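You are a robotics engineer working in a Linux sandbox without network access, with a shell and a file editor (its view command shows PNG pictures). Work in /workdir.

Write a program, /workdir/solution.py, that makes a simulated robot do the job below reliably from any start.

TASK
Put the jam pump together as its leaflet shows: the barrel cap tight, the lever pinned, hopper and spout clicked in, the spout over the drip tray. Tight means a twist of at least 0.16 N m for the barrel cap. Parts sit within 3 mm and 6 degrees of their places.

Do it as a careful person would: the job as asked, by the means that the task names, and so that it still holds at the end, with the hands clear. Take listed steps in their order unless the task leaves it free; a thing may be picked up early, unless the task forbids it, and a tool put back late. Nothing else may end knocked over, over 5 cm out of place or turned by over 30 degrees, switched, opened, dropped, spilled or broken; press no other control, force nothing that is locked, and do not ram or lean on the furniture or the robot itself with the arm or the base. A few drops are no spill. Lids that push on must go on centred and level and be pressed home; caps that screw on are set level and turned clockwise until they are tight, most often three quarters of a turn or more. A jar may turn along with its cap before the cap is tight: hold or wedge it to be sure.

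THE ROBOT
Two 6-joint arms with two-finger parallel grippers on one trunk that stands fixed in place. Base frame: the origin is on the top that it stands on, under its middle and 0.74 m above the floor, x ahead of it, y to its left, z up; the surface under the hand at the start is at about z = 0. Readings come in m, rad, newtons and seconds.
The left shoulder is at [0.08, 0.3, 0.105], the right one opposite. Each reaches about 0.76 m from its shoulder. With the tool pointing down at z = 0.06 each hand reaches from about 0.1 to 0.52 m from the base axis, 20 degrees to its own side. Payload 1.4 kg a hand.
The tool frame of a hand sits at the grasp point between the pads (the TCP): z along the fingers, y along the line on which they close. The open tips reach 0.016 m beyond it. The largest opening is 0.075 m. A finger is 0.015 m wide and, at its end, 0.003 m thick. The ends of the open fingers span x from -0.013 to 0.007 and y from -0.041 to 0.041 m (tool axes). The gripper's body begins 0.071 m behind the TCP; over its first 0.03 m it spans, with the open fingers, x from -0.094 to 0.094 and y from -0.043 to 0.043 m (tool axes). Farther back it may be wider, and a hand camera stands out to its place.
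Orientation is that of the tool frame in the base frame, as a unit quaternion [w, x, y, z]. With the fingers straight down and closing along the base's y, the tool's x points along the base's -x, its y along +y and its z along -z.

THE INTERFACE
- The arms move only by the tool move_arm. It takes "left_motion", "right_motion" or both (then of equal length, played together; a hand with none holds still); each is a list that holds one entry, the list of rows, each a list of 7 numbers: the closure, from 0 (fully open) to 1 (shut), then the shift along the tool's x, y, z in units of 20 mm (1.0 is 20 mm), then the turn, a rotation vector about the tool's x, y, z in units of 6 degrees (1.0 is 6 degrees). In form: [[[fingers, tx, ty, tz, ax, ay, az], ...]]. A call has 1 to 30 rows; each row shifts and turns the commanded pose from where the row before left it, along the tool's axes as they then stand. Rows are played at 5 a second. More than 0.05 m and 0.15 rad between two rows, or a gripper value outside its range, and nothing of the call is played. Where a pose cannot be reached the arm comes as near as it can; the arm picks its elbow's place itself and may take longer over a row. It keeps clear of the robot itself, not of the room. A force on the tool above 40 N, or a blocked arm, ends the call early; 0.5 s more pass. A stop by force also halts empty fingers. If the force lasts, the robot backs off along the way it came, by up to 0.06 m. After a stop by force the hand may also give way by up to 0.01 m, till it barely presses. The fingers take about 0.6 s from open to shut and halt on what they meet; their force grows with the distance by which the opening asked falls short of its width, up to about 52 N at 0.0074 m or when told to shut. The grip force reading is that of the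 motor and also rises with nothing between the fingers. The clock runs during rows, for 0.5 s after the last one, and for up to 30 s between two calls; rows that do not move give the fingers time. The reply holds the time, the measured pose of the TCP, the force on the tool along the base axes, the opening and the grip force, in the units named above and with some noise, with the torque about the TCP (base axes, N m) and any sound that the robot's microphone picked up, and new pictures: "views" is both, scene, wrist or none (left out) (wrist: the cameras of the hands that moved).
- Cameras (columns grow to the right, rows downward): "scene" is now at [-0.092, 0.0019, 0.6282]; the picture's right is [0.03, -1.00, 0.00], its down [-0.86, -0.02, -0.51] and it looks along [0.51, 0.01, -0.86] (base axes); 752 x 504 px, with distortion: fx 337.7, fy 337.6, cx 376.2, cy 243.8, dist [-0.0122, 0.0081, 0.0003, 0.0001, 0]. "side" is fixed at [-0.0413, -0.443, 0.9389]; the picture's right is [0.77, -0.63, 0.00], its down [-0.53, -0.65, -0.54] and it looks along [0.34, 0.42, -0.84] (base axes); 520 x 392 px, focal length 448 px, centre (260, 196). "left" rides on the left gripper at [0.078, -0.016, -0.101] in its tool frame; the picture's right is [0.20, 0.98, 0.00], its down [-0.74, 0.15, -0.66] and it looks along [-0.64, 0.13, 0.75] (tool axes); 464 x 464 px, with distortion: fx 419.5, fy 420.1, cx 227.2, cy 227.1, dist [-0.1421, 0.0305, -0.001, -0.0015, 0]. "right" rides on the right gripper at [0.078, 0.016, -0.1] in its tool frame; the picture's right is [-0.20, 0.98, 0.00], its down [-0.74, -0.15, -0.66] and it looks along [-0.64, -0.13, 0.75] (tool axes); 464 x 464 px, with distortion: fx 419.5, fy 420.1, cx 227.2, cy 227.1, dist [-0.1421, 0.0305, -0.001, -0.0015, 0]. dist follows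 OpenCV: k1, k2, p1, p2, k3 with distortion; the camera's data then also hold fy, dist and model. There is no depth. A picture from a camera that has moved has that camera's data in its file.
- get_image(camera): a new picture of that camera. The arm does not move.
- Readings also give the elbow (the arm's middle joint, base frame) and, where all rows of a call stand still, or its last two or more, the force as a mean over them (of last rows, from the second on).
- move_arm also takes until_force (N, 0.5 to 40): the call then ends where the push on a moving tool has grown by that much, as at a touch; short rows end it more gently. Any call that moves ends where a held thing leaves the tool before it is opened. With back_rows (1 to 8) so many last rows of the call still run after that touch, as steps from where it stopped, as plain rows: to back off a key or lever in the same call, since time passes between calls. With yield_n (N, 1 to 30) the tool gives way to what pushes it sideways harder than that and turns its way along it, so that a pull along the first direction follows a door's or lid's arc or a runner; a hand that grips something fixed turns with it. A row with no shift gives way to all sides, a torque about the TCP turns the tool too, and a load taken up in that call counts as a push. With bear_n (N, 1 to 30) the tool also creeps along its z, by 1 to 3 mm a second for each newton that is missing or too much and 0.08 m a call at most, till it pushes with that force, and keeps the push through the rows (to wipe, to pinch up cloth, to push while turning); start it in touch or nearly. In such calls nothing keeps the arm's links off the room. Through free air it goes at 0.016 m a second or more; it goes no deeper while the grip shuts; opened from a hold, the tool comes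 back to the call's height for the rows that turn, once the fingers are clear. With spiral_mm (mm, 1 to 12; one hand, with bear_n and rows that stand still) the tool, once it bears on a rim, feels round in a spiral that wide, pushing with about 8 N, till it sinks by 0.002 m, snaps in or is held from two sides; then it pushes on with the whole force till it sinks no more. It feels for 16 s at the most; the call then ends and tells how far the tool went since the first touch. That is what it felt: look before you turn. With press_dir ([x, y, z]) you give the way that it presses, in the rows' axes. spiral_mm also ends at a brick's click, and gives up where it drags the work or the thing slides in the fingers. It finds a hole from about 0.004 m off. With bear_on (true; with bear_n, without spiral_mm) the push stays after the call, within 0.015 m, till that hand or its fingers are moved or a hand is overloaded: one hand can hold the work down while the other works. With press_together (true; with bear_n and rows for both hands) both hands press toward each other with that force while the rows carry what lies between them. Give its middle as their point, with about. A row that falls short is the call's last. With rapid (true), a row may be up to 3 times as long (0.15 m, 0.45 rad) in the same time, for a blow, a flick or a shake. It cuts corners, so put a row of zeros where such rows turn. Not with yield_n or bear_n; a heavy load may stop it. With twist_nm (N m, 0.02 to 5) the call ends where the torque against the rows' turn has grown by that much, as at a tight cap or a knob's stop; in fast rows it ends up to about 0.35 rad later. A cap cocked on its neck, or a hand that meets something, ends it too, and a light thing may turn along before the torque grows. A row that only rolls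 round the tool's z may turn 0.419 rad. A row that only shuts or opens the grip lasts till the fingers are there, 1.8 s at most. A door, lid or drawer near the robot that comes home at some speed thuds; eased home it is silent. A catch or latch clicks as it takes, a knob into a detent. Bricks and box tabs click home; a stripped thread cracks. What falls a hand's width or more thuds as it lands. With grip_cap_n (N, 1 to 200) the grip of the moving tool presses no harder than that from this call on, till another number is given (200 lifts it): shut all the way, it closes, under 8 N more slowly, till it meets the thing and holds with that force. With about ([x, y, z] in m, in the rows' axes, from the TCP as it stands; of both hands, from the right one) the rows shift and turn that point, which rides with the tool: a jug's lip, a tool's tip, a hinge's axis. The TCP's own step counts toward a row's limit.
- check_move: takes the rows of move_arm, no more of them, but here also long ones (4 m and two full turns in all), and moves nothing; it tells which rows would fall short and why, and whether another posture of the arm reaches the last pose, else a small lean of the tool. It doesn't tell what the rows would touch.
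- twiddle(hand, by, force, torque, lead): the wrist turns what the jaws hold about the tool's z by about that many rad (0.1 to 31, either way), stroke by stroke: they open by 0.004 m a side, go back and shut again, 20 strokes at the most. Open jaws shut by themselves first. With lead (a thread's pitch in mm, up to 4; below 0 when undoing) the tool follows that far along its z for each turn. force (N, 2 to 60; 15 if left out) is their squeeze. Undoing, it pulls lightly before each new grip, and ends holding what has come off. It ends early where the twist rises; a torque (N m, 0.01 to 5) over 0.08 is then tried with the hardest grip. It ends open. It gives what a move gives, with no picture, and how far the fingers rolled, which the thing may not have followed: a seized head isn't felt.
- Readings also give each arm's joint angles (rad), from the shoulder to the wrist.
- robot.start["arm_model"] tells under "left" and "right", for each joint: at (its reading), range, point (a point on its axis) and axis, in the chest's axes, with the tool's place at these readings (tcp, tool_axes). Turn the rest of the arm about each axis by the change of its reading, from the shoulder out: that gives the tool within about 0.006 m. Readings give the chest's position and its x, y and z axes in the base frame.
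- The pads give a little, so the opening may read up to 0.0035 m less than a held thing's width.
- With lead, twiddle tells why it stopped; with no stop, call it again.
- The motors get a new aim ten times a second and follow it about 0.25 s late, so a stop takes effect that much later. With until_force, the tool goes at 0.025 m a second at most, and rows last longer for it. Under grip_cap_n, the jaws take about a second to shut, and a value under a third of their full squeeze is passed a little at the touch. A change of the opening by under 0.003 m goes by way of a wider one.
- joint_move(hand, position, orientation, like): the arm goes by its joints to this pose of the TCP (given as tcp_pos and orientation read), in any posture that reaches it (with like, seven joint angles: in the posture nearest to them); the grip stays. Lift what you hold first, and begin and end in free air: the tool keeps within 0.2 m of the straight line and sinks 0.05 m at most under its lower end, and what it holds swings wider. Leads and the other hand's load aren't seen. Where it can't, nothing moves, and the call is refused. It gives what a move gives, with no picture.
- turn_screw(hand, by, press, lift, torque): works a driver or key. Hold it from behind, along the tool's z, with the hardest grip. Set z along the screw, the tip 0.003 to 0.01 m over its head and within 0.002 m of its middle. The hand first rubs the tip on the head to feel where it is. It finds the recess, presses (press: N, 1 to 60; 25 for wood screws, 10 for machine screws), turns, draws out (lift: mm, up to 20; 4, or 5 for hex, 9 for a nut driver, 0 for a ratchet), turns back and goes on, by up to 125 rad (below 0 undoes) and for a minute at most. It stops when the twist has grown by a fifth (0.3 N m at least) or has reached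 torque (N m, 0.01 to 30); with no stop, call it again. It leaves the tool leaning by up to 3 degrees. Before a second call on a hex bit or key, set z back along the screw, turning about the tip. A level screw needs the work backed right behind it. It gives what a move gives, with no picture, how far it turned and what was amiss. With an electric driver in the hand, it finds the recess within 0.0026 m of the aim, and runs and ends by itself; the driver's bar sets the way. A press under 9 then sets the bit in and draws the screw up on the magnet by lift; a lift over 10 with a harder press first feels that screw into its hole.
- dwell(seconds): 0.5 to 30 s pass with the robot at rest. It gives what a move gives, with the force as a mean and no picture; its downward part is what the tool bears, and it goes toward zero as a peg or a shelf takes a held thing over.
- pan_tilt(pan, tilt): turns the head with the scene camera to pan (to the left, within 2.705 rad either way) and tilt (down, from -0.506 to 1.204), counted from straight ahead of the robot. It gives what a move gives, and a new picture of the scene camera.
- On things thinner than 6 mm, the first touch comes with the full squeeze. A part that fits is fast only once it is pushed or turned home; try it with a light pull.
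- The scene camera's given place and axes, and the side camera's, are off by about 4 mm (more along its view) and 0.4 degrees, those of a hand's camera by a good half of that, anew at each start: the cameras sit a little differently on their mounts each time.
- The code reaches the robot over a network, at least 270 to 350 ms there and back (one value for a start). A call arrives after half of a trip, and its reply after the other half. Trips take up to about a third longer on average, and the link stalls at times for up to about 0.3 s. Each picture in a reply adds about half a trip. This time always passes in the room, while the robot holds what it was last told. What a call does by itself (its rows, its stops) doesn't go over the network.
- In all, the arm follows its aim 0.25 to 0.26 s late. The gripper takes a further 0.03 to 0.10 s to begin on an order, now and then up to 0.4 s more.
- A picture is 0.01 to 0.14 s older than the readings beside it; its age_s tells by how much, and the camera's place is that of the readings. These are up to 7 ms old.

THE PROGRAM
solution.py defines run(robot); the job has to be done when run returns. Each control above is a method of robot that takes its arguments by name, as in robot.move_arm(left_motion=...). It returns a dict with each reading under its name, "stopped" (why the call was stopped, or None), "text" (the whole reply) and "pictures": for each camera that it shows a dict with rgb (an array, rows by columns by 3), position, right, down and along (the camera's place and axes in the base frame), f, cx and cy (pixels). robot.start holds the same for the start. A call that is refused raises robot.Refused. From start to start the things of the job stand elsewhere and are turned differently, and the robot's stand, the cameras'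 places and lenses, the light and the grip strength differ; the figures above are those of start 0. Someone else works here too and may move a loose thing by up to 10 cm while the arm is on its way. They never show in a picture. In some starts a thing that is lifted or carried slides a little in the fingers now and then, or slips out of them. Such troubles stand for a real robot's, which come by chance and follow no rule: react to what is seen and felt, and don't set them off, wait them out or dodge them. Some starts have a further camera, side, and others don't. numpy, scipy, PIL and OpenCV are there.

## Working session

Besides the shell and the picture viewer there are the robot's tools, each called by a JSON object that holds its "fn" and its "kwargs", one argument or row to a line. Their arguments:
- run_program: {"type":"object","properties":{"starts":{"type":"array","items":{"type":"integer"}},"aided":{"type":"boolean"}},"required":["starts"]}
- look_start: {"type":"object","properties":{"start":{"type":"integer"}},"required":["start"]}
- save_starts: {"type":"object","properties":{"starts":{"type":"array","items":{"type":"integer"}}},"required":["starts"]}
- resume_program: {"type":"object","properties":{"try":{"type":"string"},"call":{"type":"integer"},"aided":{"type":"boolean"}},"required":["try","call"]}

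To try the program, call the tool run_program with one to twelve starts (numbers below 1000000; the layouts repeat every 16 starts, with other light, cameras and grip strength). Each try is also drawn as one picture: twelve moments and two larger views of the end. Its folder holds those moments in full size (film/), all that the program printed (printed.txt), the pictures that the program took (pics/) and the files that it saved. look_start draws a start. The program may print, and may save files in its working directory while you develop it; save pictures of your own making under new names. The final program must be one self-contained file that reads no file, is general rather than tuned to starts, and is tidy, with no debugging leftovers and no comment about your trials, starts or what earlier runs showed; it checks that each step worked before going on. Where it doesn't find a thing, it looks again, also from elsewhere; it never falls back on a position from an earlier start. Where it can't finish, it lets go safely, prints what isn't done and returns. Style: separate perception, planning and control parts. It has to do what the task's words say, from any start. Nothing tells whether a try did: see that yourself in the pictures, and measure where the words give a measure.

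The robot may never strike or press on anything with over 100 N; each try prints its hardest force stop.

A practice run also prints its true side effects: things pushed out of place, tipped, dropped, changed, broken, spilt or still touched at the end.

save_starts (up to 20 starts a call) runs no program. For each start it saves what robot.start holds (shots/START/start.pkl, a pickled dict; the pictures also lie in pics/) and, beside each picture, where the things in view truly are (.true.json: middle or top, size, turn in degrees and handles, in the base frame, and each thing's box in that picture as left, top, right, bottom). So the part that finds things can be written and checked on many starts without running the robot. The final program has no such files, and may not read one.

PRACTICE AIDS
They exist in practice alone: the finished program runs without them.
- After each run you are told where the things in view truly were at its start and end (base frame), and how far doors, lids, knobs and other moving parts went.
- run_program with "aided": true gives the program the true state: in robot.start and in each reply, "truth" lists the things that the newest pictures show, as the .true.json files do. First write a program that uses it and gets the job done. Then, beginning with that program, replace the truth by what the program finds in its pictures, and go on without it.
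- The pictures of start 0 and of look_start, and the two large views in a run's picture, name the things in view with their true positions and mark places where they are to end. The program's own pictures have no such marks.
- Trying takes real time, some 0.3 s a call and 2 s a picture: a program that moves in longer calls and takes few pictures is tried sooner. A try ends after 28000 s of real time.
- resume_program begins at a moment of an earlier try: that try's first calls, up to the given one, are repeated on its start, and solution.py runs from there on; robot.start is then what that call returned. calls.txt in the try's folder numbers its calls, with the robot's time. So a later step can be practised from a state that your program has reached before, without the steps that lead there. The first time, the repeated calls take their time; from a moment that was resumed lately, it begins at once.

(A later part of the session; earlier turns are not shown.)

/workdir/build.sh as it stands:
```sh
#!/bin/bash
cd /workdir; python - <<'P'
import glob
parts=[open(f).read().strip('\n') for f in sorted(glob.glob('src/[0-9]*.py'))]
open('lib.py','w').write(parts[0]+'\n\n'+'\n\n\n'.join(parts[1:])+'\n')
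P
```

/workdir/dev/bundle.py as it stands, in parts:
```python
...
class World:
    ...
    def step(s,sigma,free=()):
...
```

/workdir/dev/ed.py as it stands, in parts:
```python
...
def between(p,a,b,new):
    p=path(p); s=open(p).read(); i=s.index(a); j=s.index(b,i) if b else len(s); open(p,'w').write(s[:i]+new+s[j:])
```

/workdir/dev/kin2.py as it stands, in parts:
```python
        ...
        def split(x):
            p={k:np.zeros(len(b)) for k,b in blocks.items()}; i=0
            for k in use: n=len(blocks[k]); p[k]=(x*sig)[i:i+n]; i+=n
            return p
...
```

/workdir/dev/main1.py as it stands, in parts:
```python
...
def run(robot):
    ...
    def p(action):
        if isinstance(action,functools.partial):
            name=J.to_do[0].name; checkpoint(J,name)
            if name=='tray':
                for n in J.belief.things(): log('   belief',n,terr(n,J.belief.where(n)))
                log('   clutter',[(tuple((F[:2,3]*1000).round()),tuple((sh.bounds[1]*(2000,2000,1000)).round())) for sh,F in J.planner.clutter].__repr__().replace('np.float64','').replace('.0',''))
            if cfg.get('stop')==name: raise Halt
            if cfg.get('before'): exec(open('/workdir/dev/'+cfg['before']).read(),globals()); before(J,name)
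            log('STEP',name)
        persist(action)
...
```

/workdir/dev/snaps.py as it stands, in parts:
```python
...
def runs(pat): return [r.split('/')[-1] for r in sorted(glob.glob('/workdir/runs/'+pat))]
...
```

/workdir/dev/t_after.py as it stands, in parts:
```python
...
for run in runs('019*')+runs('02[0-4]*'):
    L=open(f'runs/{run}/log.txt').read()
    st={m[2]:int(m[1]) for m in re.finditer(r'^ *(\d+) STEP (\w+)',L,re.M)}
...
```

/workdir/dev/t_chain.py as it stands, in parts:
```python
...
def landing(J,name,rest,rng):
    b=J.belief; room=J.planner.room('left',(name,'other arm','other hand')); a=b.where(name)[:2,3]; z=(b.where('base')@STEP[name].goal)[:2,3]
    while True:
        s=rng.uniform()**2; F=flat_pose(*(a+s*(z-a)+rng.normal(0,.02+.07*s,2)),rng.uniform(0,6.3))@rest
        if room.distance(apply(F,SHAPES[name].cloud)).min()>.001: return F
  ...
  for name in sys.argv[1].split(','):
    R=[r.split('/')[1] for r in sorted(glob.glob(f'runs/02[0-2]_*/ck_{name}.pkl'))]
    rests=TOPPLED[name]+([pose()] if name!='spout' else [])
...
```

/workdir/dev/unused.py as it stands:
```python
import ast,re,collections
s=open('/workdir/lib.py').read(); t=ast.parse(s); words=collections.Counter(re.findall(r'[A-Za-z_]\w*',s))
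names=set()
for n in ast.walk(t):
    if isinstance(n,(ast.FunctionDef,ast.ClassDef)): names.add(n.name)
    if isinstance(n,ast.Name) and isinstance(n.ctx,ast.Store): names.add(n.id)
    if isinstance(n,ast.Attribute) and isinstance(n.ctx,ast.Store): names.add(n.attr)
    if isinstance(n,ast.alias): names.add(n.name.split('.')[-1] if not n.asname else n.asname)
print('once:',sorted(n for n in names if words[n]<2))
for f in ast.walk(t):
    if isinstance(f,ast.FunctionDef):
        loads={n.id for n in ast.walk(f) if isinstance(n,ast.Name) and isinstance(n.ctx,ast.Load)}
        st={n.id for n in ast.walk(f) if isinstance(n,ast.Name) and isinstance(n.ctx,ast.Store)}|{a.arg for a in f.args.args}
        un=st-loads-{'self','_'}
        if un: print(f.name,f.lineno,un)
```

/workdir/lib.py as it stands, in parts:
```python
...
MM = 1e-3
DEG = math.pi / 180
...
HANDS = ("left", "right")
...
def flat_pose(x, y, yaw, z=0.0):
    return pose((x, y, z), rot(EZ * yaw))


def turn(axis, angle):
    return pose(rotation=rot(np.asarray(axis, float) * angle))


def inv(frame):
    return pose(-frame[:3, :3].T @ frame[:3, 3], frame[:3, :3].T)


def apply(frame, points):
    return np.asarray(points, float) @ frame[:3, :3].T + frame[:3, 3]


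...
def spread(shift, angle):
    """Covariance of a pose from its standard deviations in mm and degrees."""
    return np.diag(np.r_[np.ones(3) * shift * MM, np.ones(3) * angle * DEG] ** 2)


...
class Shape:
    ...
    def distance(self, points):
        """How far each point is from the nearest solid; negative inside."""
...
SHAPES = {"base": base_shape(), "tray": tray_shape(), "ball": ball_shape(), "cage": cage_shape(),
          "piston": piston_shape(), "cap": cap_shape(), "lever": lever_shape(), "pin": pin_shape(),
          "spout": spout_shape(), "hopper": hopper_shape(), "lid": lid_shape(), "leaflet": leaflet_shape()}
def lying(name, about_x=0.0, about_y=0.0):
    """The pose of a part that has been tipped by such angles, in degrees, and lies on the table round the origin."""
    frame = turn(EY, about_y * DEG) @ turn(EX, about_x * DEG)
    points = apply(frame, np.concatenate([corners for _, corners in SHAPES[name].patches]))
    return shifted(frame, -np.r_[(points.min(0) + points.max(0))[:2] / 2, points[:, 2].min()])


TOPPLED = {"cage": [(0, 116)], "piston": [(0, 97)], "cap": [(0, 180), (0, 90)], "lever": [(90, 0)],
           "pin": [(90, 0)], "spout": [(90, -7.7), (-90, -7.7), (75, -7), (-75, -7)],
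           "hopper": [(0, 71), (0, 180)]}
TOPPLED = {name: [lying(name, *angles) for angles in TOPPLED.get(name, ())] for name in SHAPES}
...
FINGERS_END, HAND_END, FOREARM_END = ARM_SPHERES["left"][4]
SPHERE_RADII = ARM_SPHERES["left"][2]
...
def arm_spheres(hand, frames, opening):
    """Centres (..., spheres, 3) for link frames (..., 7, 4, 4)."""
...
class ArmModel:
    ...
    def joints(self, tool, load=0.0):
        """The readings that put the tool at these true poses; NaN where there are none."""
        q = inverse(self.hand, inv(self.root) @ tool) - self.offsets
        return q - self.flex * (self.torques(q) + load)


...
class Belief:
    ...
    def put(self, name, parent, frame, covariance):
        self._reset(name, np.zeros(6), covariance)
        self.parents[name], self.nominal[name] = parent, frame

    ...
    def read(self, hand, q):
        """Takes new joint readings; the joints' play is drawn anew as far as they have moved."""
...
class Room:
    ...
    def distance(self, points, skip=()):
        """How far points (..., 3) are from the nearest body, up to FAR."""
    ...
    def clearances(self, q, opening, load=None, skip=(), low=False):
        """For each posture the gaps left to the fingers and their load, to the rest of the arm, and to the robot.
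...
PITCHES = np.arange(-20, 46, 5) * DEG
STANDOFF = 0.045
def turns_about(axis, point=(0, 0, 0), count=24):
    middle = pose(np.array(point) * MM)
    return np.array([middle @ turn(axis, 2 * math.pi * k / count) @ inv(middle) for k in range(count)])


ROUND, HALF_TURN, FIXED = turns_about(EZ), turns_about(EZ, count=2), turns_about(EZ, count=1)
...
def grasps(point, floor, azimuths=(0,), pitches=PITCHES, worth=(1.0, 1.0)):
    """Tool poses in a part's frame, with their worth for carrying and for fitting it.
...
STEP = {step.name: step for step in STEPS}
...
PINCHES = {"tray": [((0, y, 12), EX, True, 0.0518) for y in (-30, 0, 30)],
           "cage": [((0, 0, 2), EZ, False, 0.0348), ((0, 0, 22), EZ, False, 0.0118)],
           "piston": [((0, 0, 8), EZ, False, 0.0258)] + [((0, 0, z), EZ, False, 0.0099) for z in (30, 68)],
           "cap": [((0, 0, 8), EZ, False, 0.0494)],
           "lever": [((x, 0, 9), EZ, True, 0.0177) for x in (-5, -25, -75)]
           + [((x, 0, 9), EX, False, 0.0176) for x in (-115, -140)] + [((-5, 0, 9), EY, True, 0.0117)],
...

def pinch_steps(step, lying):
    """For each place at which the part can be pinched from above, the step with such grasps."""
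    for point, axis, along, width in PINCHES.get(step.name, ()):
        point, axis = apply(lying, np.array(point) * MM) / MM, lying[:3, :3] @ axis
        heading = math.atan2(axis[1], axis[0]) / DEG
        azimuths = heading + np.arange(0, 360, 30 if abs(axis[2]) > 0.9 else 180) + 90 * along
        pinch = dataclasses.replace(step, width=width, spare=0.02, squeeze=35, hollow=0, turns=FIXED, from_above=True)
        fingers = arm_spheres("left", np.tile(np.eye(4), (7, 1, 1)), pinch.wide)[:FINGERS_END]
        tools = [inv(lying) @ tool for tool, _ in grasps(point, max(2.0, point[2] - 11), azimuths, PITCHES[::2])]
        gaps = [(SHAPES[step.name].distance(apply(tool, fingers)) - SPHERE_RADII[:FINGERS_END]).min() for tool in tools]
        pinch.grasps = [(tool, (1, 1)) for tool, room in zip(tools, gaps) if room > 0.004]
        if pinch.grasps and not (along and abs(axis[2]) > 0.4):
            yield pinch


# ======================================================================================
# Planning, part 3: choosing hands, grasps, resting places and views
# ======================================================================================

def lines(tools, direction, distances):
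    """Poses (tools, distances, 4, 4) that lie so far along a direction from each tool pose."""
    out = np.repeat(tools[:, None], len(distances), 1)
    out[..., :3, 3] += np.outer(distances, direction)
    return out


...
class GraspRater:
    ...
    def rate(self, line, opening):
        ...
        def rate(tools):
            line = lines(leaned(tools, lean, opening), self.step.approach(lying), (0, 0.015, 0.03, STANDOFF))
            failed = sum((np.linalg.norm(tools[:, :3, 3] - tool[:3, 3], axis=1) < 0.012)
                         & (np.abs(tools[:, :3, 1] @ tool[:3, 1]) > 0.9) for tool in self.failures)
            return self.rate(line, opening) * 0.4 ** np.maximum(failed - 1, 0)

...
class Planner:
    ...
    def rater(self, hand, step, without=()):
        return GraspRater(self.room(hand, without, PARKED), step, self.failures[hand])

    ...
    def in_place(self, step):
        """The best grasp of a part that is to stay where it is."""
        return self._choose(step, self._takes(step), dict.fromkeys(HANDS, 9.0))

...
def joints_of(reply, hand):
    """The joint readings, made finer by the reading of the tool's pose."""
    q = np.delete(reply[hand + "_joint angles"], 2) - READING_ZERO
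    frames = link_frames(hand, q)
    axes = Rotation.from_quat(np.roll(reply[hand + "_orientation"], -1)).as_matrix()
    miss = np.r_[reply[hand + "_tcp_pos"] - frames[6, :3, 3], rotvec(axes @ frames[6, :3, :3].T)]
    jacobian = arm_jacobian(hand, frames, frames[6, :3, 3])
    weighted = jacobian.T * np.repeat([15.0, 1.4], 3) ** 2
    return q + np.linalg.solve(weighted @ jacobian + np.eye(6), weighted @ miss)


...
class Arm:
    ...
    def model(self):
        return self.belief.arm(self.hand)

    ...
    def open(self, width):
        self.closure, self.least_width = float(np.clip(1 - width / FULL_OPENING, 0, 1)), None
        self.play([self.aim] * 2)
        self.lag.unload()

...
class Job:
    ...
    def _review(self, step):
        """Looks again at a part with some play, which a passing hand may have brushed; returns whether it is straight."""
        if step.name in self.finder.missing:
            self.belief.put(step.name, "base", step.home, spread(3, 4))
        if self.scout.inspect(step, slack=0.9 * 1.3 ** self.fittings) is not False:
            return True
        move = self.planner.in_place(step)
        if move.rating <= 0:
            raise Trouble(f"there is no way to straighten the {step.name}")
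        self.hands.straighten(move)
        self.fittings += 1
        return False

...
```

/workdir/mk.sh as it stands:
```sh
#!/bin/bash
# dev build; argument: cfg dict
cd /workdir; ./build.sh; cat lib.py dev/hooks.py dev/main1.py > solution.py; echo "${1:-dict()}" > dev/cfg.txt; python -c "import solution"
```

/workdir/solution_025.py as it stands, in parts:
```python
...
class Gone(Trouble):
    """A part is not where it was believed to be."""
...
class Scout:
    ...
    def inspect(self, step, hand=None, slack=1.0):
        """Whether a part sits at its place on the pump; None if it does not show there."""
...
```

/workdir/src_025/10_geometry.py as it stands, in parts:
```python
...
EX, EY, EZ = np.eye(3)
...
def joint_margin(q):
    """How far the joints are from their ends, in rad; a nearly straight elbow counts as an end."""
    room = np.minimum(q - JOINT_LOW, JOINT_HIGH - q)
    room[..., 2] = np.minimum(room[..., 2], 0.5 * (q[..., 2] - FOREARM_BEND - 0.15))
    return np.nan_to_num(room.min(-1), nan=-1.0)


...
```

```bash
cd /workdir && cat > tmp/e.py <<'E'
from dev.ed import *
sub('60_','"""Looks again at a part with some play, which a passing hand may have brushed; returns whether it is straight."""','"""Looks again at a part that has play and that a hand may have brushed; returns whether it is straight."""')
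sub('44_','dict.fromkeys(HANDS, 9.0)','dict.fromkeys(HANDS, 1.5)')
E
./py tmp/e.py; ./build.sh; cat > dev/t_inplace.py <<'E'
from dev.t_chain import *
seen={}
for r in sorted(glob.glob('runs/02[0-4]_*/ck_lid.pkl')):
    run=r.split('/')[1]; seen.setdefault(int(run.split('start')[1])%16,run)
for lay,run in sorted(seen.items()):
    J=job(run,'lid'); J.belief.put('lid','base',STEP['lid'].home,spread(1,1)); m=J.planner.in_place(STEP['lever'])
    print(lay,'%.2f'%m.rating,m.hand,m.grasp[:3,3]*1000,m.opening,m.lean)
E
./py -m dev.t_inplace; grep -E "STEP (spout|lid)" runs/024_start131/log.txt runs/023_start123/log.txt; sed -i "s/name=J.to_do\[0\].name; checkpoint(J,name)/name=J.to_do[0].name if action.func.__name__=='_advance' else 'review'; checkpoint(J,name)/" dev/main1.py; ./mk.sh "dict(ck=('024_start131','lid'))"
```

```text
0 1.53 right [-62.1   0.   20.1] 0.0357 0.0
1 1.51 right [-62.1   0.   20.1] 0.0357 0.0
2 1.52 right [-62.1   0.   20.1] 0.0357 0.0
3 1.51 left [-62.1   0.   20.1] 0.0357 0.0
4 1.49 right [-63.2   0.   19.8] 0.0357 0.0
5 1.52 right [-62.1   0.   20.1] 0.0357 0.0
6 1.58 right [-61.    0.   20.4] 0.0357 0.0
7 1.52 right [-61.    0.   20.4] 0.0357 0.0
8 1.57 right [-61.    0.   20.4] 0.0357 0.0
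9 1.48 left [-64.3   0.   19.3] 0.0357 0.0
10 1.52 right [-62.1   0.   20.1] 0.0357 0.0
11 1.59 right [-61.    0.   20.4] 0.0357 0.0
12 1.50 right [-63.2   0.   19.8] 0.0357 0.0
13 1.48 left [-63.2   0.   19.8] 0.0357 0.0
14 1.52 right [-62.1   0.   20.1] 0.0357 0.0
15 1.56 right [-61.    0.   20.4] 0.0357 0.0
runs/024_start131/log.txt: 446 STEP spout
runs/024_start131/log.txt: 583 STEP lid
runs/023_start123/log.txt: 622 STEP spout
runs/023_start123/log.txt: 764 STEP lid
```

{"fn": "resume_program", "kwargs": {
  "try": "024_start131",
  "call": 583,
  "aided": true
}}

```text
start 131: the program ran to its end; ended at 1139 s after 39 calls; force stops 0; side effects: none; picture: runs/026_start131/film.png
truly, at the start (base frame, m): jam pump base middle [0.366, 0.115, 0.083], turned -87.0 degrees; drip tray middle [0.105, 0.12, 0.009], turned 85.0 degrees; valve ball middle [0.188, 0.1, 0.008], turned 78.0 degrees; valve cage middle [0.227, 0.203, 0.015], turned 3.0 degrees; pump piston middle [0.181, -0.129, 0.04], turned -157.0 degrees; pump lever middle [0.428, -0.149, 0.009], turned -139.0 degrees; hinge pin middle [0.283, -0.064, 0.01], turned -86.0 degrees; hopper lid middle [0.368, 0.423, 0.017], turned 14.0 degrees; barrel cap middle [0.317, -0.246, 0.009], turned 104.0 degrees; filling spout middle [0.151, 0.292, 0.021], turned -35.0 degrees; jam hopper middle [0.433, 0.291, 0.052], turned 161.0 degrees; sliding lid middle [0.364, 0.546, 0.014], turned -90.0 degrees; leaflet middle [0.629, 0.12, 0.133], turned -90.0 degrees; sliding lid middle [0.264, 0.546, 0.014], turned -90.0 degrees; sliding lid middle [0.364, 0.642, 0.014], turned -90.0 degrees; sliding lid middle [0.264, 0.642, 0.014], turned -90.0 degrees
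truly, at the end (base frame, m): jam pump base middle [0.366, 0.115, 0.083], turned -87.0 degrees; drip tray middle [0.301, 0.125, 0.02], turned 93.0 degrees; valve ball middle [0.417, 0.17, 0.068], turned 114.0 degrees; valve cage middle [0.418, 0.17, 0.093], turned -27.0 degrees; pump piston middle [0.373, 0.064, 0.1], turned -125.0 degrees; pump lever middle [0.377, 0.061, 0.149], turned -85.0 degrees; hinge pin middle [0.449, 0.058, 0.149], turned 18.0 degrees; hopper lid middle [0.418, 0.17, 0.192], turned -28.0 degrees; barrel cap middle [0.373, 0.064, 0.108], turned 137.0 degrees; filling spout middle [0.329, 0.127, 0.083], turned -87.0 degrees; jam hopper middle [0.417, 0.17, 0.13], turned 150.0 degrees; leaflet middle [0.629, 0.12, 0.133], turned -90.0 degrees; sliding lid middle [0.364, 0.546, 0.014], turned -90.0 degrees
CRASH
```

```bash
cd /workdir && tail -25 runs/026_start131/log.txt | cut -c1-220; grep -n "inspect" dev/hooks.py; ls runs | tail -3
```

```text
 622 STEP review
 622 Traceback (most recent call last):
  File "solution.py", line 3394, in run
    try: J.run(); log('END',[st.name for st in J.to_do],[truemis(st) for st in STEPS])
         ~~~~~^^
  File "solution.py", line 3091, in run
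    self._work_through(self._review)
    ~~~~~~~~~~~~~~~~~~^^^^^^^^^^^^^^
  File "solution.py", line 3100, in _work_through
    self._persist(functools.partial(action, self.to_do[0]))
    ~~~~~~~~~~~~~^^^^^^^^^^^^^^^^^^^^^^^^^^^^^^^^^^^^^^^^^^
  File "solution.py", line 3392, in p
    persist(action)
    ~~~~~~~^^^^^^^^
  File "solution.py", line 3109, in _persist
    if action():
       ~~~~~~^^
  File "solution.py", line 3206, in _review
    if self.scout.inspect(step, slack=0.9 * 1.3 ** self.fittings) is not False:
       ~~~~~~~~~~~~~~~~~~^^^^^^^^^^^^^^^^^^^^^^^^^^^^^^^^^^^^^^^^
  File "solution.py", line 3267, in <lambda>
    orig=getattr(cls,name); setattr(cls,name,lambda s,*a,**k: g(orig,s,*a,**k))
                                                              ~^^^^^^^^^^^^^^^
TypeError: _() got an unexpected keyword argument 'slack'

89:@wrapm(Scout,'inspect')
025_start154
025_start155
026_start131
```

```bash
cd /workdir && cat > tmp/e.py <<'E'
from dev.ed import *
sub('60_','''        if self.scout.inspect(step, slack=0.9 * 1.3 ** self.fittings) is not False:
            return True
''','''        sits = self.scout.inspect(step, None, 0.9 * 1.3 ** self.fittings)
        if sits is None:
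            raise Gone(step.name)
        if sits:
            return True
''')
E
./py tmp/e.py; grep -n "is False\|is not False\|is True" src/*.py; grep -c . runs/026_start131/calls.txt; ls runs/026_start131/ck_*; ./mk.sh "dict(ck=('024_start131','lid'))"
```

```text
622
runs/026_start131/ck_lid.pkl
runs/026_start131/ck_review.pkl
```

{"fn": "resume_program", "kwargs": {
  "try": "024_start131",
  "call": 583,
  "aided": true
}}

```text
start 131: the program ran to its end; ended at 1204 s after 71 calls; force stops 0; side effects: none; picture: runs/027_start131/film.png
truly, at the start (base frame, m): jam pump base middle [0.366, 0.115, 0.083], turned -87.0 degrees; drip tray middle [0.105, 0.12, 0.009], turned 85.0 degrees; valve ball middle [0.188, 0.1, 0.008], turned 78.0 degrees; valve cage middle [0.227, 0.203, 0.015], turned 3.0 degrees; pump piston middle [0.181, -0.129, 0.04], turned -157.0 degrees; pump lever middle [0.428, -0.149, 0.009], turned -139.0 degrees; hinge pin middle [0.283, -0.064, 0.01], turned -86.0 degrees; hopper lid middle [0.368, 0.423, 0.017], turned 14.0 degrees; barrel cap middle [0.317, -0.246, 0.009], turned 104.0 degrees; filling spout middle [0.151, 0.292, 0.021], turned -35.0 degrees; jam hopper middle [0.433, 0.291, 0.052], turned 161.0 degrees; sliding lid middle [0.364, 0.546, 0.014], turned -90.0 degrees; leaflet middle [0.629, 0.12, 0.133], turned -90.0 degrees; sliding lid middle [0.264, 0.546, 0.014], turned -90.0 degrees; sliding lid middle [0.364, 0.642, 0.014], turned -90.0 degrees; sliding lid middle [0.264, 0.642, 0.014], turned -90.0 degrees
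truly, at the end (base frame, m): jam pump base middle [0.366, 0.115, 0.083], turned -87.0 degrees; drip tray middle [0.301, 0.125, 0.02], turned 93.0 degrees; valve cage middle [0.418, 0.17, 0.093], turned -27.0 degrees; pump lever middle [0.377, 0.063, 0.149], turned -87.0 degrees; hinge pin middle [0.449, 0.058, 0.149], turned 18.0 degrees; hopper lid middle [0.418, 0.17, 0.192], turned -28.0 degrees; barrel cap middle [0.373, 0.064, 0.108], turned 137.0 degrees; filling spout middle [0.329, 0.127, 0.083], turned -87.0 degrees; jam hopper middle [0.417, 0.17, 0.13], turned 150.0 degrees
The jam pump is put together.
```

```bash
cd /workdir && awk '$1>=620' runs/027_start131/log.txt | grep -v -E "route|fit . (cage|cap|piston|pin|ball|leaflet|spout|tray|lid|hopper)" | cut -c1-190 | head -40
```

```text
 620     bear F2.5 at [ 54.8  51.7 174.7] off [ 0.5 -0.6  3. ] rot [-0.4 -0.6 -0.1] Fread [-0.1 -0.6  4.8] w 20.4 Tz -0.01
 621     bear F5.0 at [ 55.6  52.6 175.1] off [1.3 0.3 3.4] rot [-0.5 -0.6  0.1] Fread [-1.6  0.7  5.5] w 20.4 Tz 0.06
 622     bear F7.5 at [ 55.4  51.  175.5] off [ 1.1 -1.3  3.4] rot [-0.4 -0.8 -0. ] Fread [-1.1  1.3  7.4] w 20.4 Tz -0.03
 623     bear F10.0 at [ 55.7  52.3 176.2] off [1.4 0.  3.7] rot [-0.2 -0.4  0. ] Fread [ 1.5 -1.1 11.3] w 20.4 Tz 0.05
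 626    inserted lid short -0.5 [0.175, 0.209]
 627     settle 0 calls [0.1 0.1 0.4] 0.16 deg sag [0. 0. 0. 0. 0. 0.] play [1. 2. 2. 1. 2. 1.]
 629      fit l base OK  sup 0.70 n 103 sur 0.7 d [-0.5  0.1 -0.1] [ 0.1 -0.  -0. ] vs truth [-1.8  0.1  0.1]
 629    seating lid 0.37 slant 0.55 [-0.6  0.4  0.2] vs truth [-0.1 -0.3 -1.1]
 629   INSPECT lid True [-0.6  0.4  0.2] TRUE off [ 0.5 -0.1  0.7] tilt 0
 629 CHECKPOINT review cpu 4
 629 STEP review
 632      fit r base OK  sup 0.71 n 470 sur 1.5 d [-1.  -0.6 -0.1] [ 0. -0.  0.] vs truth [-1.8  0.1  0.1]
 632      fit r lever BAD sup 0.81 n 226 sur 5.9 d [ 0.2 -0.7  0.8] [-0.1 -0.8  0.8] vs truth [ 2.8  2.8 -0.3]
 632    seating lever -0.43 slant 0.50 [0.2 0.9 2.7] vs truth [ 3.1 -0.2  0.2]
 632   INSPECT lever False [0.2 0.9 2.7] TRUE off [-2.4 -2.4  0.1] tilt 0 yaw 2
 637      fit l lever OK  sup 0.90 n 155 sur 1.4 d [-0.6 -0.8  0. ] [-1.9  0.6 -0.2] vs truth [ 3.1 -0.1  0.8]
 638     settle 1 calls [-0.3 -0.6 -0.9] 0.12 deg sag [-1. -0.  0.  0. -1. -0.] play [1. 2. 2. 1. 2. 1.]
 639      fit l lever OK  sup 0.86 n 205 sur 2.4 d [-0.8  1.5  0.7] [ 0.  -0.5  0.2] vs truth [2.4 0.2 0.5]
 644     settle 5 calls [-0.1  0.7 -0.1] 0.21 deg sag [-0. -2.  3. -2.  0.  0.] play [1. 2. 1. 1. 1. 0.]
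 647     settle 3 calls [ 0.1  0.2 -0.3] 0.41 deg sag [-0.  0. -1.  1.  0. -0.] play [0. 2. 2. 1. 1. 0.]
 648     shut w 11.9 F 20.3 True
 653      fit l base OK  sup 0.78 n 432 sur 1.0 d [ 1.1  0.3 -0. ] [ 0.  -0.1  0. ] vs truth [-1.8  0.1  0.1]
 653      fit l lever BAD sup 0.49 n 261 sur 1.7 d [-0.   0.6 -0.3] [ 0.2 -0.  -0.1] vs truth [ 2.1 -1.9  0.3]
 653    seating lever 0.38 slant 0.44 [-0.4  0.8  0.3] vs truth [ 2.9  0.1 -0.5]
 653   INSPECT lever True [-0.4  0.8  0.3] TRUE off [-2.3 -0.4  0.1] tilt 0 yaw 0
 654 END [] ['TRUE off [-1.1  0.3  0.8] tilt 0 yaw -180', '', 'TRUE off [ 0.5 -0.1  0.5] tilt 0', 'TRUE off [-1.   0.8  0. ] tilt 0', 'TRUE off [-1.   0.8  0. ] tilt 0', 'TRUE off [-2.3 -0.4
```

```bash
cd /workdir && cp -r src src_027 && cat > dev/t_land.py <<'E'
"where really slipped parts landed, in the base's frame"
from dev.snaps import *
import re
for run in runs('019*')+runs('02[01]*')+runs('024*'):
    L=open(f'runs/{run}/log.txt').read()
    ev=[(int(m[1]),m[2]) for m in re.finditer(r'^ *(\d+) TROUBLE the (\w+) slipped',L,re.M)]
    if not ev: continue
    R=list(read(run))
    for n,name in ev:
        T={}; 
        for m,k,a,r in R:
            if m>n+8: break
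            for t in r.get('truth') or []: T[NAME.get(t['name'],t['name'])]=t
        B=flat_pose(*T['base']['centre'][:2],(T['base']['yaw']+90)*DEG); r=[x for x in R if x[0]==n][0][3]
        h='left' if 'left hand' in L[L.index('%d TROUBLE the %s slipped'%(n,name)):][:70] else 'right'
        print(run,n,name,'hand at',apply(inv(B),r[h+'_tcp_pos'])*1000,'lands',apply(inv(B),T[name]['centre'])*1000,'tilt',T[name].get('tilt'),'| END' , 'ok' if 'END []' in L else 'FAILED')
E
timeout 550 ./py -m dev.t_land; ls -d runs/019* runs/020* runs/021* runs/024* | wc -l; sed -n 1,60p src/22_parts.py
```

```text
019_start48 470 spout hand at [-203.2  228.    76.8] lands [-249.1  204.5    8. ] tilt 90 | END FAILED
019_start49 176 piston hand at [   7.  -114.2  201.2] lands [  92.9 -168.6   10. ] tilt 97 | END ok
019_start62 138 cage hand at [197.8 201.5 123.8] lands [211.6 213.8  12. ] tilt 117 | END ok
021_start81 54 tray hand at [-86.2  -3.9  72. ] lands [-77.2   2.1  26. ] tilt 0 | END ok
021_start91 355 lever hand at [ -13.7 -214.7   62.3] lands [ -16.8 -240.4    9. ] tilt 0 | END ok
024_start132 65 tray hand at [-93.2   7.2  47.2] lands [-62.  14.  20.] tilt 0 | END FAILED
024_start137 237 cap hand at [ -16.7 -187.2   64.4] lands [ -22.2 -184.     9. ] tilt 0 | END ok
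024_start139 491 spout hand at [-189.6   41.9   89.4] lands [-155.2  103.1    8. ] tilt 90 | END ok
38
# ======================================================================================
# The pump's parts. Each frame lies on the table under its part; the base's x points to its back.
# ======================================================================================

NECK, BARREL, SOCKET, HINGE, TRAY_BAY = (54.3, 52.3), (5.3, -52.1), (-9.9, 14.2), (80.7, -52.1), (-63.3, 13.1)
DECK_HEIGHT, HINGE_HEIGHT = 59.7, 149.0


def base_shape():
    s = Shape(2.5, "red")
    s.slab(-98, 98, -98, 98, 0.7, 10.7, 4)
    s.colour = None
    s.slab(-24.7, 91.3, -87.9, 87.9, 10.7, DECK_HEIGHT, 1.5)
    s.rectangle(-94.1, -32.5, -38.8, 65, 16.7, trim=1)
    s.rectangle(-92.1, -34.5, -36.8, 63, 16.7, trim=1)
    s.spacing, deck = 2.0, DECK_HEIGHT
    s.drum(*NECK, 27, deck, 76.8, rims=[(27, 76.8), (27, deck)])
    s.drum(*NECK, 22.9, 76.8, 92.3, rims=[(22.9, 92.3), (17.6, 91.6)])
    s.drum(*BARREL, 19.2, deck, 110, rims=[(18, 111.9), (15.2, 111.9), (19.2, deck)])
    s.drum(*SOCKET, 13, deck, 74.6, rims=[(12.8, 74.6), (8.7, 74.6), (13, deck)])
    front, back, right, left, floor, top = 68.9, 96.0, -65.8, -38.3, 140.0, 165.1
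    s.box(front, back, right, left, deck, floor)
    s.line((front, right, floor), (front, left, floor))
    s.line((front, right, deck), (front, left, deck))
    for y, inward in ((right, 1), (left, -1)):
        s.box(front, back, *sorted((y, y + 7.2 * inward)), floor, top)
        s.line((front, y, deck), (front, y, top))
        s.line((back, y, deck), (back, y, top))
        s.line((front, y + 7.2 * inward, floor), (front, y + 7.2 * inward, top - 3))
        s.line((front, y, top), (back, y, top))
        s.line((front, y + 4.8 * inward, top), (back, y + 4.8 * inward, top))
        s.line((front, y, deck), (back - 5, y, deck))
        s.circle((HINGE[0], y, HINGE_HEIGHT), 4.3, EY)
    return s


def tray_shape():
    s = Shape(2.0, "grey")
    s.rounded_rectangle(26.2, 48.2, 6.7, 17)
    s.rounded_rectangle(25.0, 47.0, 5.5, 17)
    s.rounded_rectangle(25.4, 47.5, 6.7, 0)
    s.box(-25.2, 25.2, -47.2, 47.2, 0, 16.5)
    return s


def ball_shape():
    s = Shape(colour="red")
    s.sphere((0, 0, 8), 7.8)
    return s


def cage_shape():
    s = Shape(1.2, "blue")
    s.drum(0, 0, 17.4, 0, 6.5, rims=[(17.4, 6.5), (17.4, 1.5)])
    s.drum(0, 0, 5.9, 6.5, 29, rims=[(5.4, 30)])
    return s


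def piston_shape():
    s = Shape(1.2, "grey")
```

```bash
cd /workdir && ls runs/025_start148/pics | grep png | sed 's/.png//; s/_scene/S/; s/_left/l/; s/_right/r/' | tr '\n' ' '; echo; grep -h -B3 -A3 "out of reach" runs/02[0-4]*/log.txt | grep -E "TEXT|TROUBLE" | cut -c1-230 | head -12; grep -l "out of reach" runs/02[0-4]*/log.txt
```

```text
000l 000r 000S 000_side 001l 004r 010S 011S 012S 013S 016l 019l 023l 026l 031l 034l 038r 042r 045r 048r 051r 055r 059r 064r 065S 070r 073r 079r 082r 088r 099r 108r 109S 116l 118l 122l 126l 131l 137l 138S 142l 144l 149l 152l 158l 175l 178l 179S 184r 186r 194r 198r 202r 223r 226r 227S 231r 233r 238r 244r 249r 270r 374r 375S 381r 383r 388r 394r 400r 404r 418r 429r 430S 437l 439l 443l 446l 454S 457l 470l 471S 476r 478r 482r 485r 488r 492r 514r 517r 520r 521S 527l 529l 535l 538l 542l 554l 555S 560l 562l 566l 569S 571S 572S 573S 576l 581l 583l 587l 592l 598l 615l 616S 622l 624l 628l 632l 638l 640l 651l 658l 
```

```bash
cd /workdir && ./build.sh && (V=1 timeout 560 ./py -m dev.t_chain hopper 20 > tmp/h.txt 2>&1 & V=1 timeout 560 ./py -m dev.t_chain ball,tray,lid,cap,pin 14 > tmp/o.txt 2>&1; wait); cut -c1-150 tmp/h.txt tmp/o.txt
```

```text
    0 t66 at [344. 167.] base [-15. 147.] yaw 6 False
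    8 t80 at [355. 134.] base [ -6. 132.] yaw 24 False
    10 t96 at [352. 179.] base [ -4. 174.] yaw -14 False
    11 t76 at [322. 207.] base [-55. 168.] yaw 16 False
    17 t98 at [339. 163.] base [-21. 145.] yaw 24 False
hopper tilt 71 ok 15/20 stuck at first 5 moves 1.2 16s
hopper tilt 180 ok 20/20 stuck at first 0 moves 3.1 59s
hopper tilt 0 ok 20/20 stuck at first 0 moves 1.0 4s
ball tilt 0 ok 14/14 stuck at first 0 moves 1.2 9s
tray tilt 0 ok 14/14 stuck at first 0 moves 1.0 2s
lid tilt 0 ok 14/14 stuck at first 0 moves 1.0 2s
cap tilt 180 ok 14/14 stuck at first 0 moves 3.2 20s
cap tilt 90 ok 14/14 stuck at first 0 moves 3.6 31s
cap tilt 0 ok 14/14 stuck at first 0 moves 1.0 2s
pin tilt 90 ok 14/14 stuck at first 0 moves 3.5 37s
    3 106 at [534. -71.] base [172. -88.] yaw 14 False
pin tilt 0 ok 13/14 stuck at first 1 moves 1.4 8s
```

```bash
cd /workdir && cat > dev/t_hop.py <<'E'
from dev.t_chain import *
name='hopper'; R=[r.split('/')[1] for r in sorted(glob.glob(f'runs/02[0-2]_*/ck_{name}.pkl'))]
rest=TOPPLED[name][0]; rng=np.random.default_rng(0)
for i in range(20):
    run=R[i*7%len(R)]; J=job(run,name); F=landing(J,name,rest,rng); J.belief.put(name,None,F,spread(1,1))
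    if i not in (0,8,10,11,17): continue
    print('case',i,F[:3,3]*1000,'axis',F[:3,2]*100)
    for pinch in pinch_steps(STEP[name],F):
        for hand in HANDS:
            room=J.planner.rater(hand,pinch).room; out=[]
            for g,_ in pinch.grasps:
                tool=F@g; line=lines(tool[None],EZ,(0,.015,.03,STANDOFF)); q=room.model.joints(line)[0]; m=joint_margin(q).min()
                if m>0.0: out.append('p%d m%.2f g%s'%(round(math.acos(-tool[2,2])/DEG),m,(room.clearances(q,pinch.wide,skip=(name,),low=True).min(0)*1000).round().astype(int)))
            print('  ',len(pinch.grasps),hand[0],' '.join(out))
E
./py -m dev.t_hop | cut -c1-220; sed -n '/^def joint_margin/,/^$/p;/^JOINT\|^LIMITS\|^RANGE/p' src/10_geometry.py
```

```text
case 0 [343.8 166.7  27.9] axis [94.   9.8 32.6]
   4 l 
   4 r p20 m0.00 g[ 10  43 136]
   3 l 
   3 r 
case 8 [355.3 134.4  27.9] axis [86.5 38.2 32.6]
   4 l p20 m0.05 g[ -8  32 151]
   4 r 
   3 l p20 m0.04 g[ -6  31 151]
   3 r 
case 10 [351.7 178.6  27.9] axis [ 91.8 -22.6  32.6]
   4 l 
   4 r 
   3 l 
   3 r 
case 11 [321.5 207.   27.9] axis [91.1 25.3 32.6]
   4 l 
   4 r 
   3 l 
   3 r 
case 17 [338.7 163.2  27.9] axis [86.7 37.8 32.6]
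   4 l p20 m0.02 g[  4  38 146]
   4 r 
   3 l 
   3 r 
JOINT_LOW = np.array([-2.583, -1.536, 0.035, -1.536, -1.536, -2.059])
JOINT_HIGH = np.array([3.019, 2.059, 3.054, 1.536, 1.536, 2.059])
def joint_margin(q):
    """How far the joints are from their ends, in rad; a nearly straight elbow counts as an end."""
    room = np.minimum(q - JOINT_LOW, JOINT_HIGH - q)
    room[..., 2] = np.minimum(room[..., 2], 0.5 * (q[..., 2] - FOREARM_BEND - 0.15))
    return np.nan_to_num(room.min(-1), nan=-1.0)
```

```bash
cd /workdir && cat > dev/t_hop2.py <<'E'
from dev.t_chain import *
name='hopper'; R=[r.split('/')[1] for r in sorted(glob.glob(f'runs/02[0-2]_*/ck_{name}.pkl'))]
rest=TOPPLED[name][0]; rng=np.random.default_rng(0); step=STEP[name]
for i in range(20):
    run=R[i*7%len(R)]; J=job(run,name); F=landing(J,name,rest,rng); J.belief.put(name,None,F,spread(1,1))
    if i not in (0,8,10,11,17): continue
    out=[]
    for z in (3,8):
      point,axis=apply(F,np.array((0,0,z))*MM)/MM,F[:3,2]; heading=math.atan2(axis[1],axis[0])/DEG
      pinch=dataclasses.replace(step,width=.0536,spare=.02,hollow=0,turns=FIXED,from_above=True)
      fingers=arm_spheres("left",np.tile(np.eye(4),(7,1,1)),pinch.wide)[:FINGERS_END]
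      for roll in (0,-15,15,-30,30,-45,45):
        for pitch in PITCHES:
          for tool,_ in grasps(point,max(2.,point[2]-11),[heading,heading+180],[pitch]):
            g=turn(EZ,roll*DEG)@inv(F)@tool
            gap_=(SHAPES[name].distance(apply(g,fingers))-SPHERE_RADII[:FINGERS_END]).min()
            if gap_<.003: continue
            for hand in HANDS:
                r=J.planner.rater(hand,pinch).rate(lines((F@g)[None],EZ,(0,.015,.03,STANDOFF)),pinch.wide)[0]
                if r>0: out.append((r,hand[0],z,roll,round(pitch/DEG),round(gap_*1000,1)))
    print(i,len(out),[('%.2f'%o[0],*o[1:]) for o in sorted(out,reverse=True)[:6]],flush=True)
E
timeout 500 ./py -m dev.t_hop2 | sed 's/np.float64//g' | cut -c1-260
```

```text
0 10 [('1.41', 'l', 3, -15, 40, (3.5)), ('1.39', 'l', 3, -15, 45, (4.3)), ('1.39', 'l', 3, 0, 40, (3.5)), ('1.38', 'l', 3, -30, 40, (3.5)), ('1.37', 'l', 3, 0, 45, (4.3)), ('1.20', 'l', 3, -30, 45, (4.3))]
8 5 [('1.14', 'l', 3, -30, 45, (4.3)), ('1.12', 'l', 3, -30, 40, (3.5)), ('0.43', 'l', 3, -15, 40, (3.5)), ('0.42', 'r', 3, -15, 40, (3.5)), ('0.13', 'r', 3, -30, 45, (4.3))]
10 30 [('1.44', 'l', 3, 0, 40, (3.5)), ('1.43', 'l', 3, -15, 40, (3.5)), ('1.43', 'l', 3, 0, 45, (4.3)), ('1.41', 'l', 3, -15, 45, (4.3)), ('1.41', 'l', 3, 15, 40, (3.5)), ('1.38', 'l', 3, -30, 40, (3.5))]
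11 16 [('1.38', 'r', 3, 15, 40, (3.5)), ('1.37', 'r', 3, 30, 40, (3.5)), ('1.36', 'r', 3, 15, 45, (4.3)), ('1.35', 'r', 3, 30, 45, (4.3)), ('1.34', 'l', 3, 15, 40, (3.5)), ('1.29', 'l', 3, 30, 40, (3.5))]
17 8 [('1.17', 'l', 3, -15, 40, (3.5)), ('1.11', 'l', 3, -15, 45, (4.3)), ('0.91', 'r', 3, -15, 45, (4.3)), ('0.38', 'r', 3, -15, 40, (3.5)), ('0.19', 'l', 3, 0, 45, (4.3)), ('0.19', 'r', 3, 0, 45, (4.3))]
```

```bash
cd /workdir && cat > tmp/e.py <<'E'
from dev.ed import *
between('42_','def pinch_steps(step, lying):',None,'''def pinch_steps(step, lying):
    """For each place at which the part can be pinched from above, the step with such grasps."""
    for own_point, own_axis, along, width in PINCHES.get(step.name, ()):
        point, axis = apply(lying, np.array(own_point) * MM) / MM, lying[:3, :3] @ own_axis
        heading, is_upright = math.atan2(axis[1], axis[0]) / DEG, abs(axis[2]) > 0.9
        azimuths = heading + np.arange(0, 360, 30 if is_upright else 180) + 90 * along
        rolls = turns_about(own_axis, own_point, 15)[[0] if along or is_upright or point[2] < 26 else [0, 1, -1]]
        tools = [roll @ inv(lying) @ tool for roll in rolls
                 for tool, _ in grasps(point, max(2.0, point[2] - 11), azimuths, PITCHES[::2])]
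        pinch = dataclasses.replace(step, width=width, spare=0.02, squeeze=35, hollow=0, turns=FIXED, from_above=True)
        fingers = arm_spheres("left", np.tile(np.eye(4), (7, 1, 1)), pinch.wide)[:FINGERS_END]
        gaps = [(SHAPES[step.name].distance(apply(tool, fingers)) - SPHERE_RADII[:FINGERS_END]).min() for tool in tools]
        pinch.grasps = [(tool, (1, 1)) for tool, room in zip(tools, gaps) if room > 0.003]
        if pinch.grasps and not (along and abs(axis[2]) > 0.4):
            yield pinch


''')
E
./py tmp/e.py; ./build.sh; awk 'length>120' src/*.py; (V=1 timeout 560 ./py -m dev.t_chain hopper 40 > tmp/h.txt 2>&1 & V=1 timeout 560 ./py -m dev.t_chain spout,cage,piston,lever 12 > tmp/o.txt 2>&1; wait); cut -c1-150 tmp/h.txt tmp/o.txt
```

```text
hopper tilt 71 ok 40/40 stuck at first 0 moves 1.5 45s
hopper tilt 180 ok 40/40 stuck at first 0 moves 3.1 116s
hopper tilt 0 ok 40/40 stuck at first 0 moves 1.0 9s
spout tilt 90 ok 12/12 stuck at first 0 moves 3.2 22s
spout tilt 90 ok 12/12 stuck at first 0 moves 3.3 26s
spout tilt 75 ok 12/12 stuck at first 0 moves 3.8 31s
spout tilt 75 ok 12/12 stuck at first 0 moves 4.1 29s
    7 103 at [477. -25.] base [115. -44.] yaw -126 False
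cage tilt 116 ok 11/12 stuck at first 1 moves 3.2 25s
cage tilt 0 ok 12/12 stuck at first 0 moves 1.2 4s
piston tilt 97 ok 12/12 stuck at first 0 moves 3.2 33s
piston tilt 0 ok 12/12 stuck at first 0 moves 1.0 2s
    11 102 at [555. -65.] base [154.   3.] yaw 87 False
lever tilt 90 ok 11/12 stuck at first 1 moves 3.3 31s
lever tilt 0 ok 12/12 stuck at first 0 moves 1.5 4s
```

```bash
cd /workdir && ./build.sh && cp lib.py solution.py && ./py dev/unused.py && python -c "import solution" && grep -c -E "open\(['\"]|pickle|DEV" solution.py; rm -rf src_028; cp -r src src_028; cp solution.py solution_028.py
```

```text
once: []
0
```

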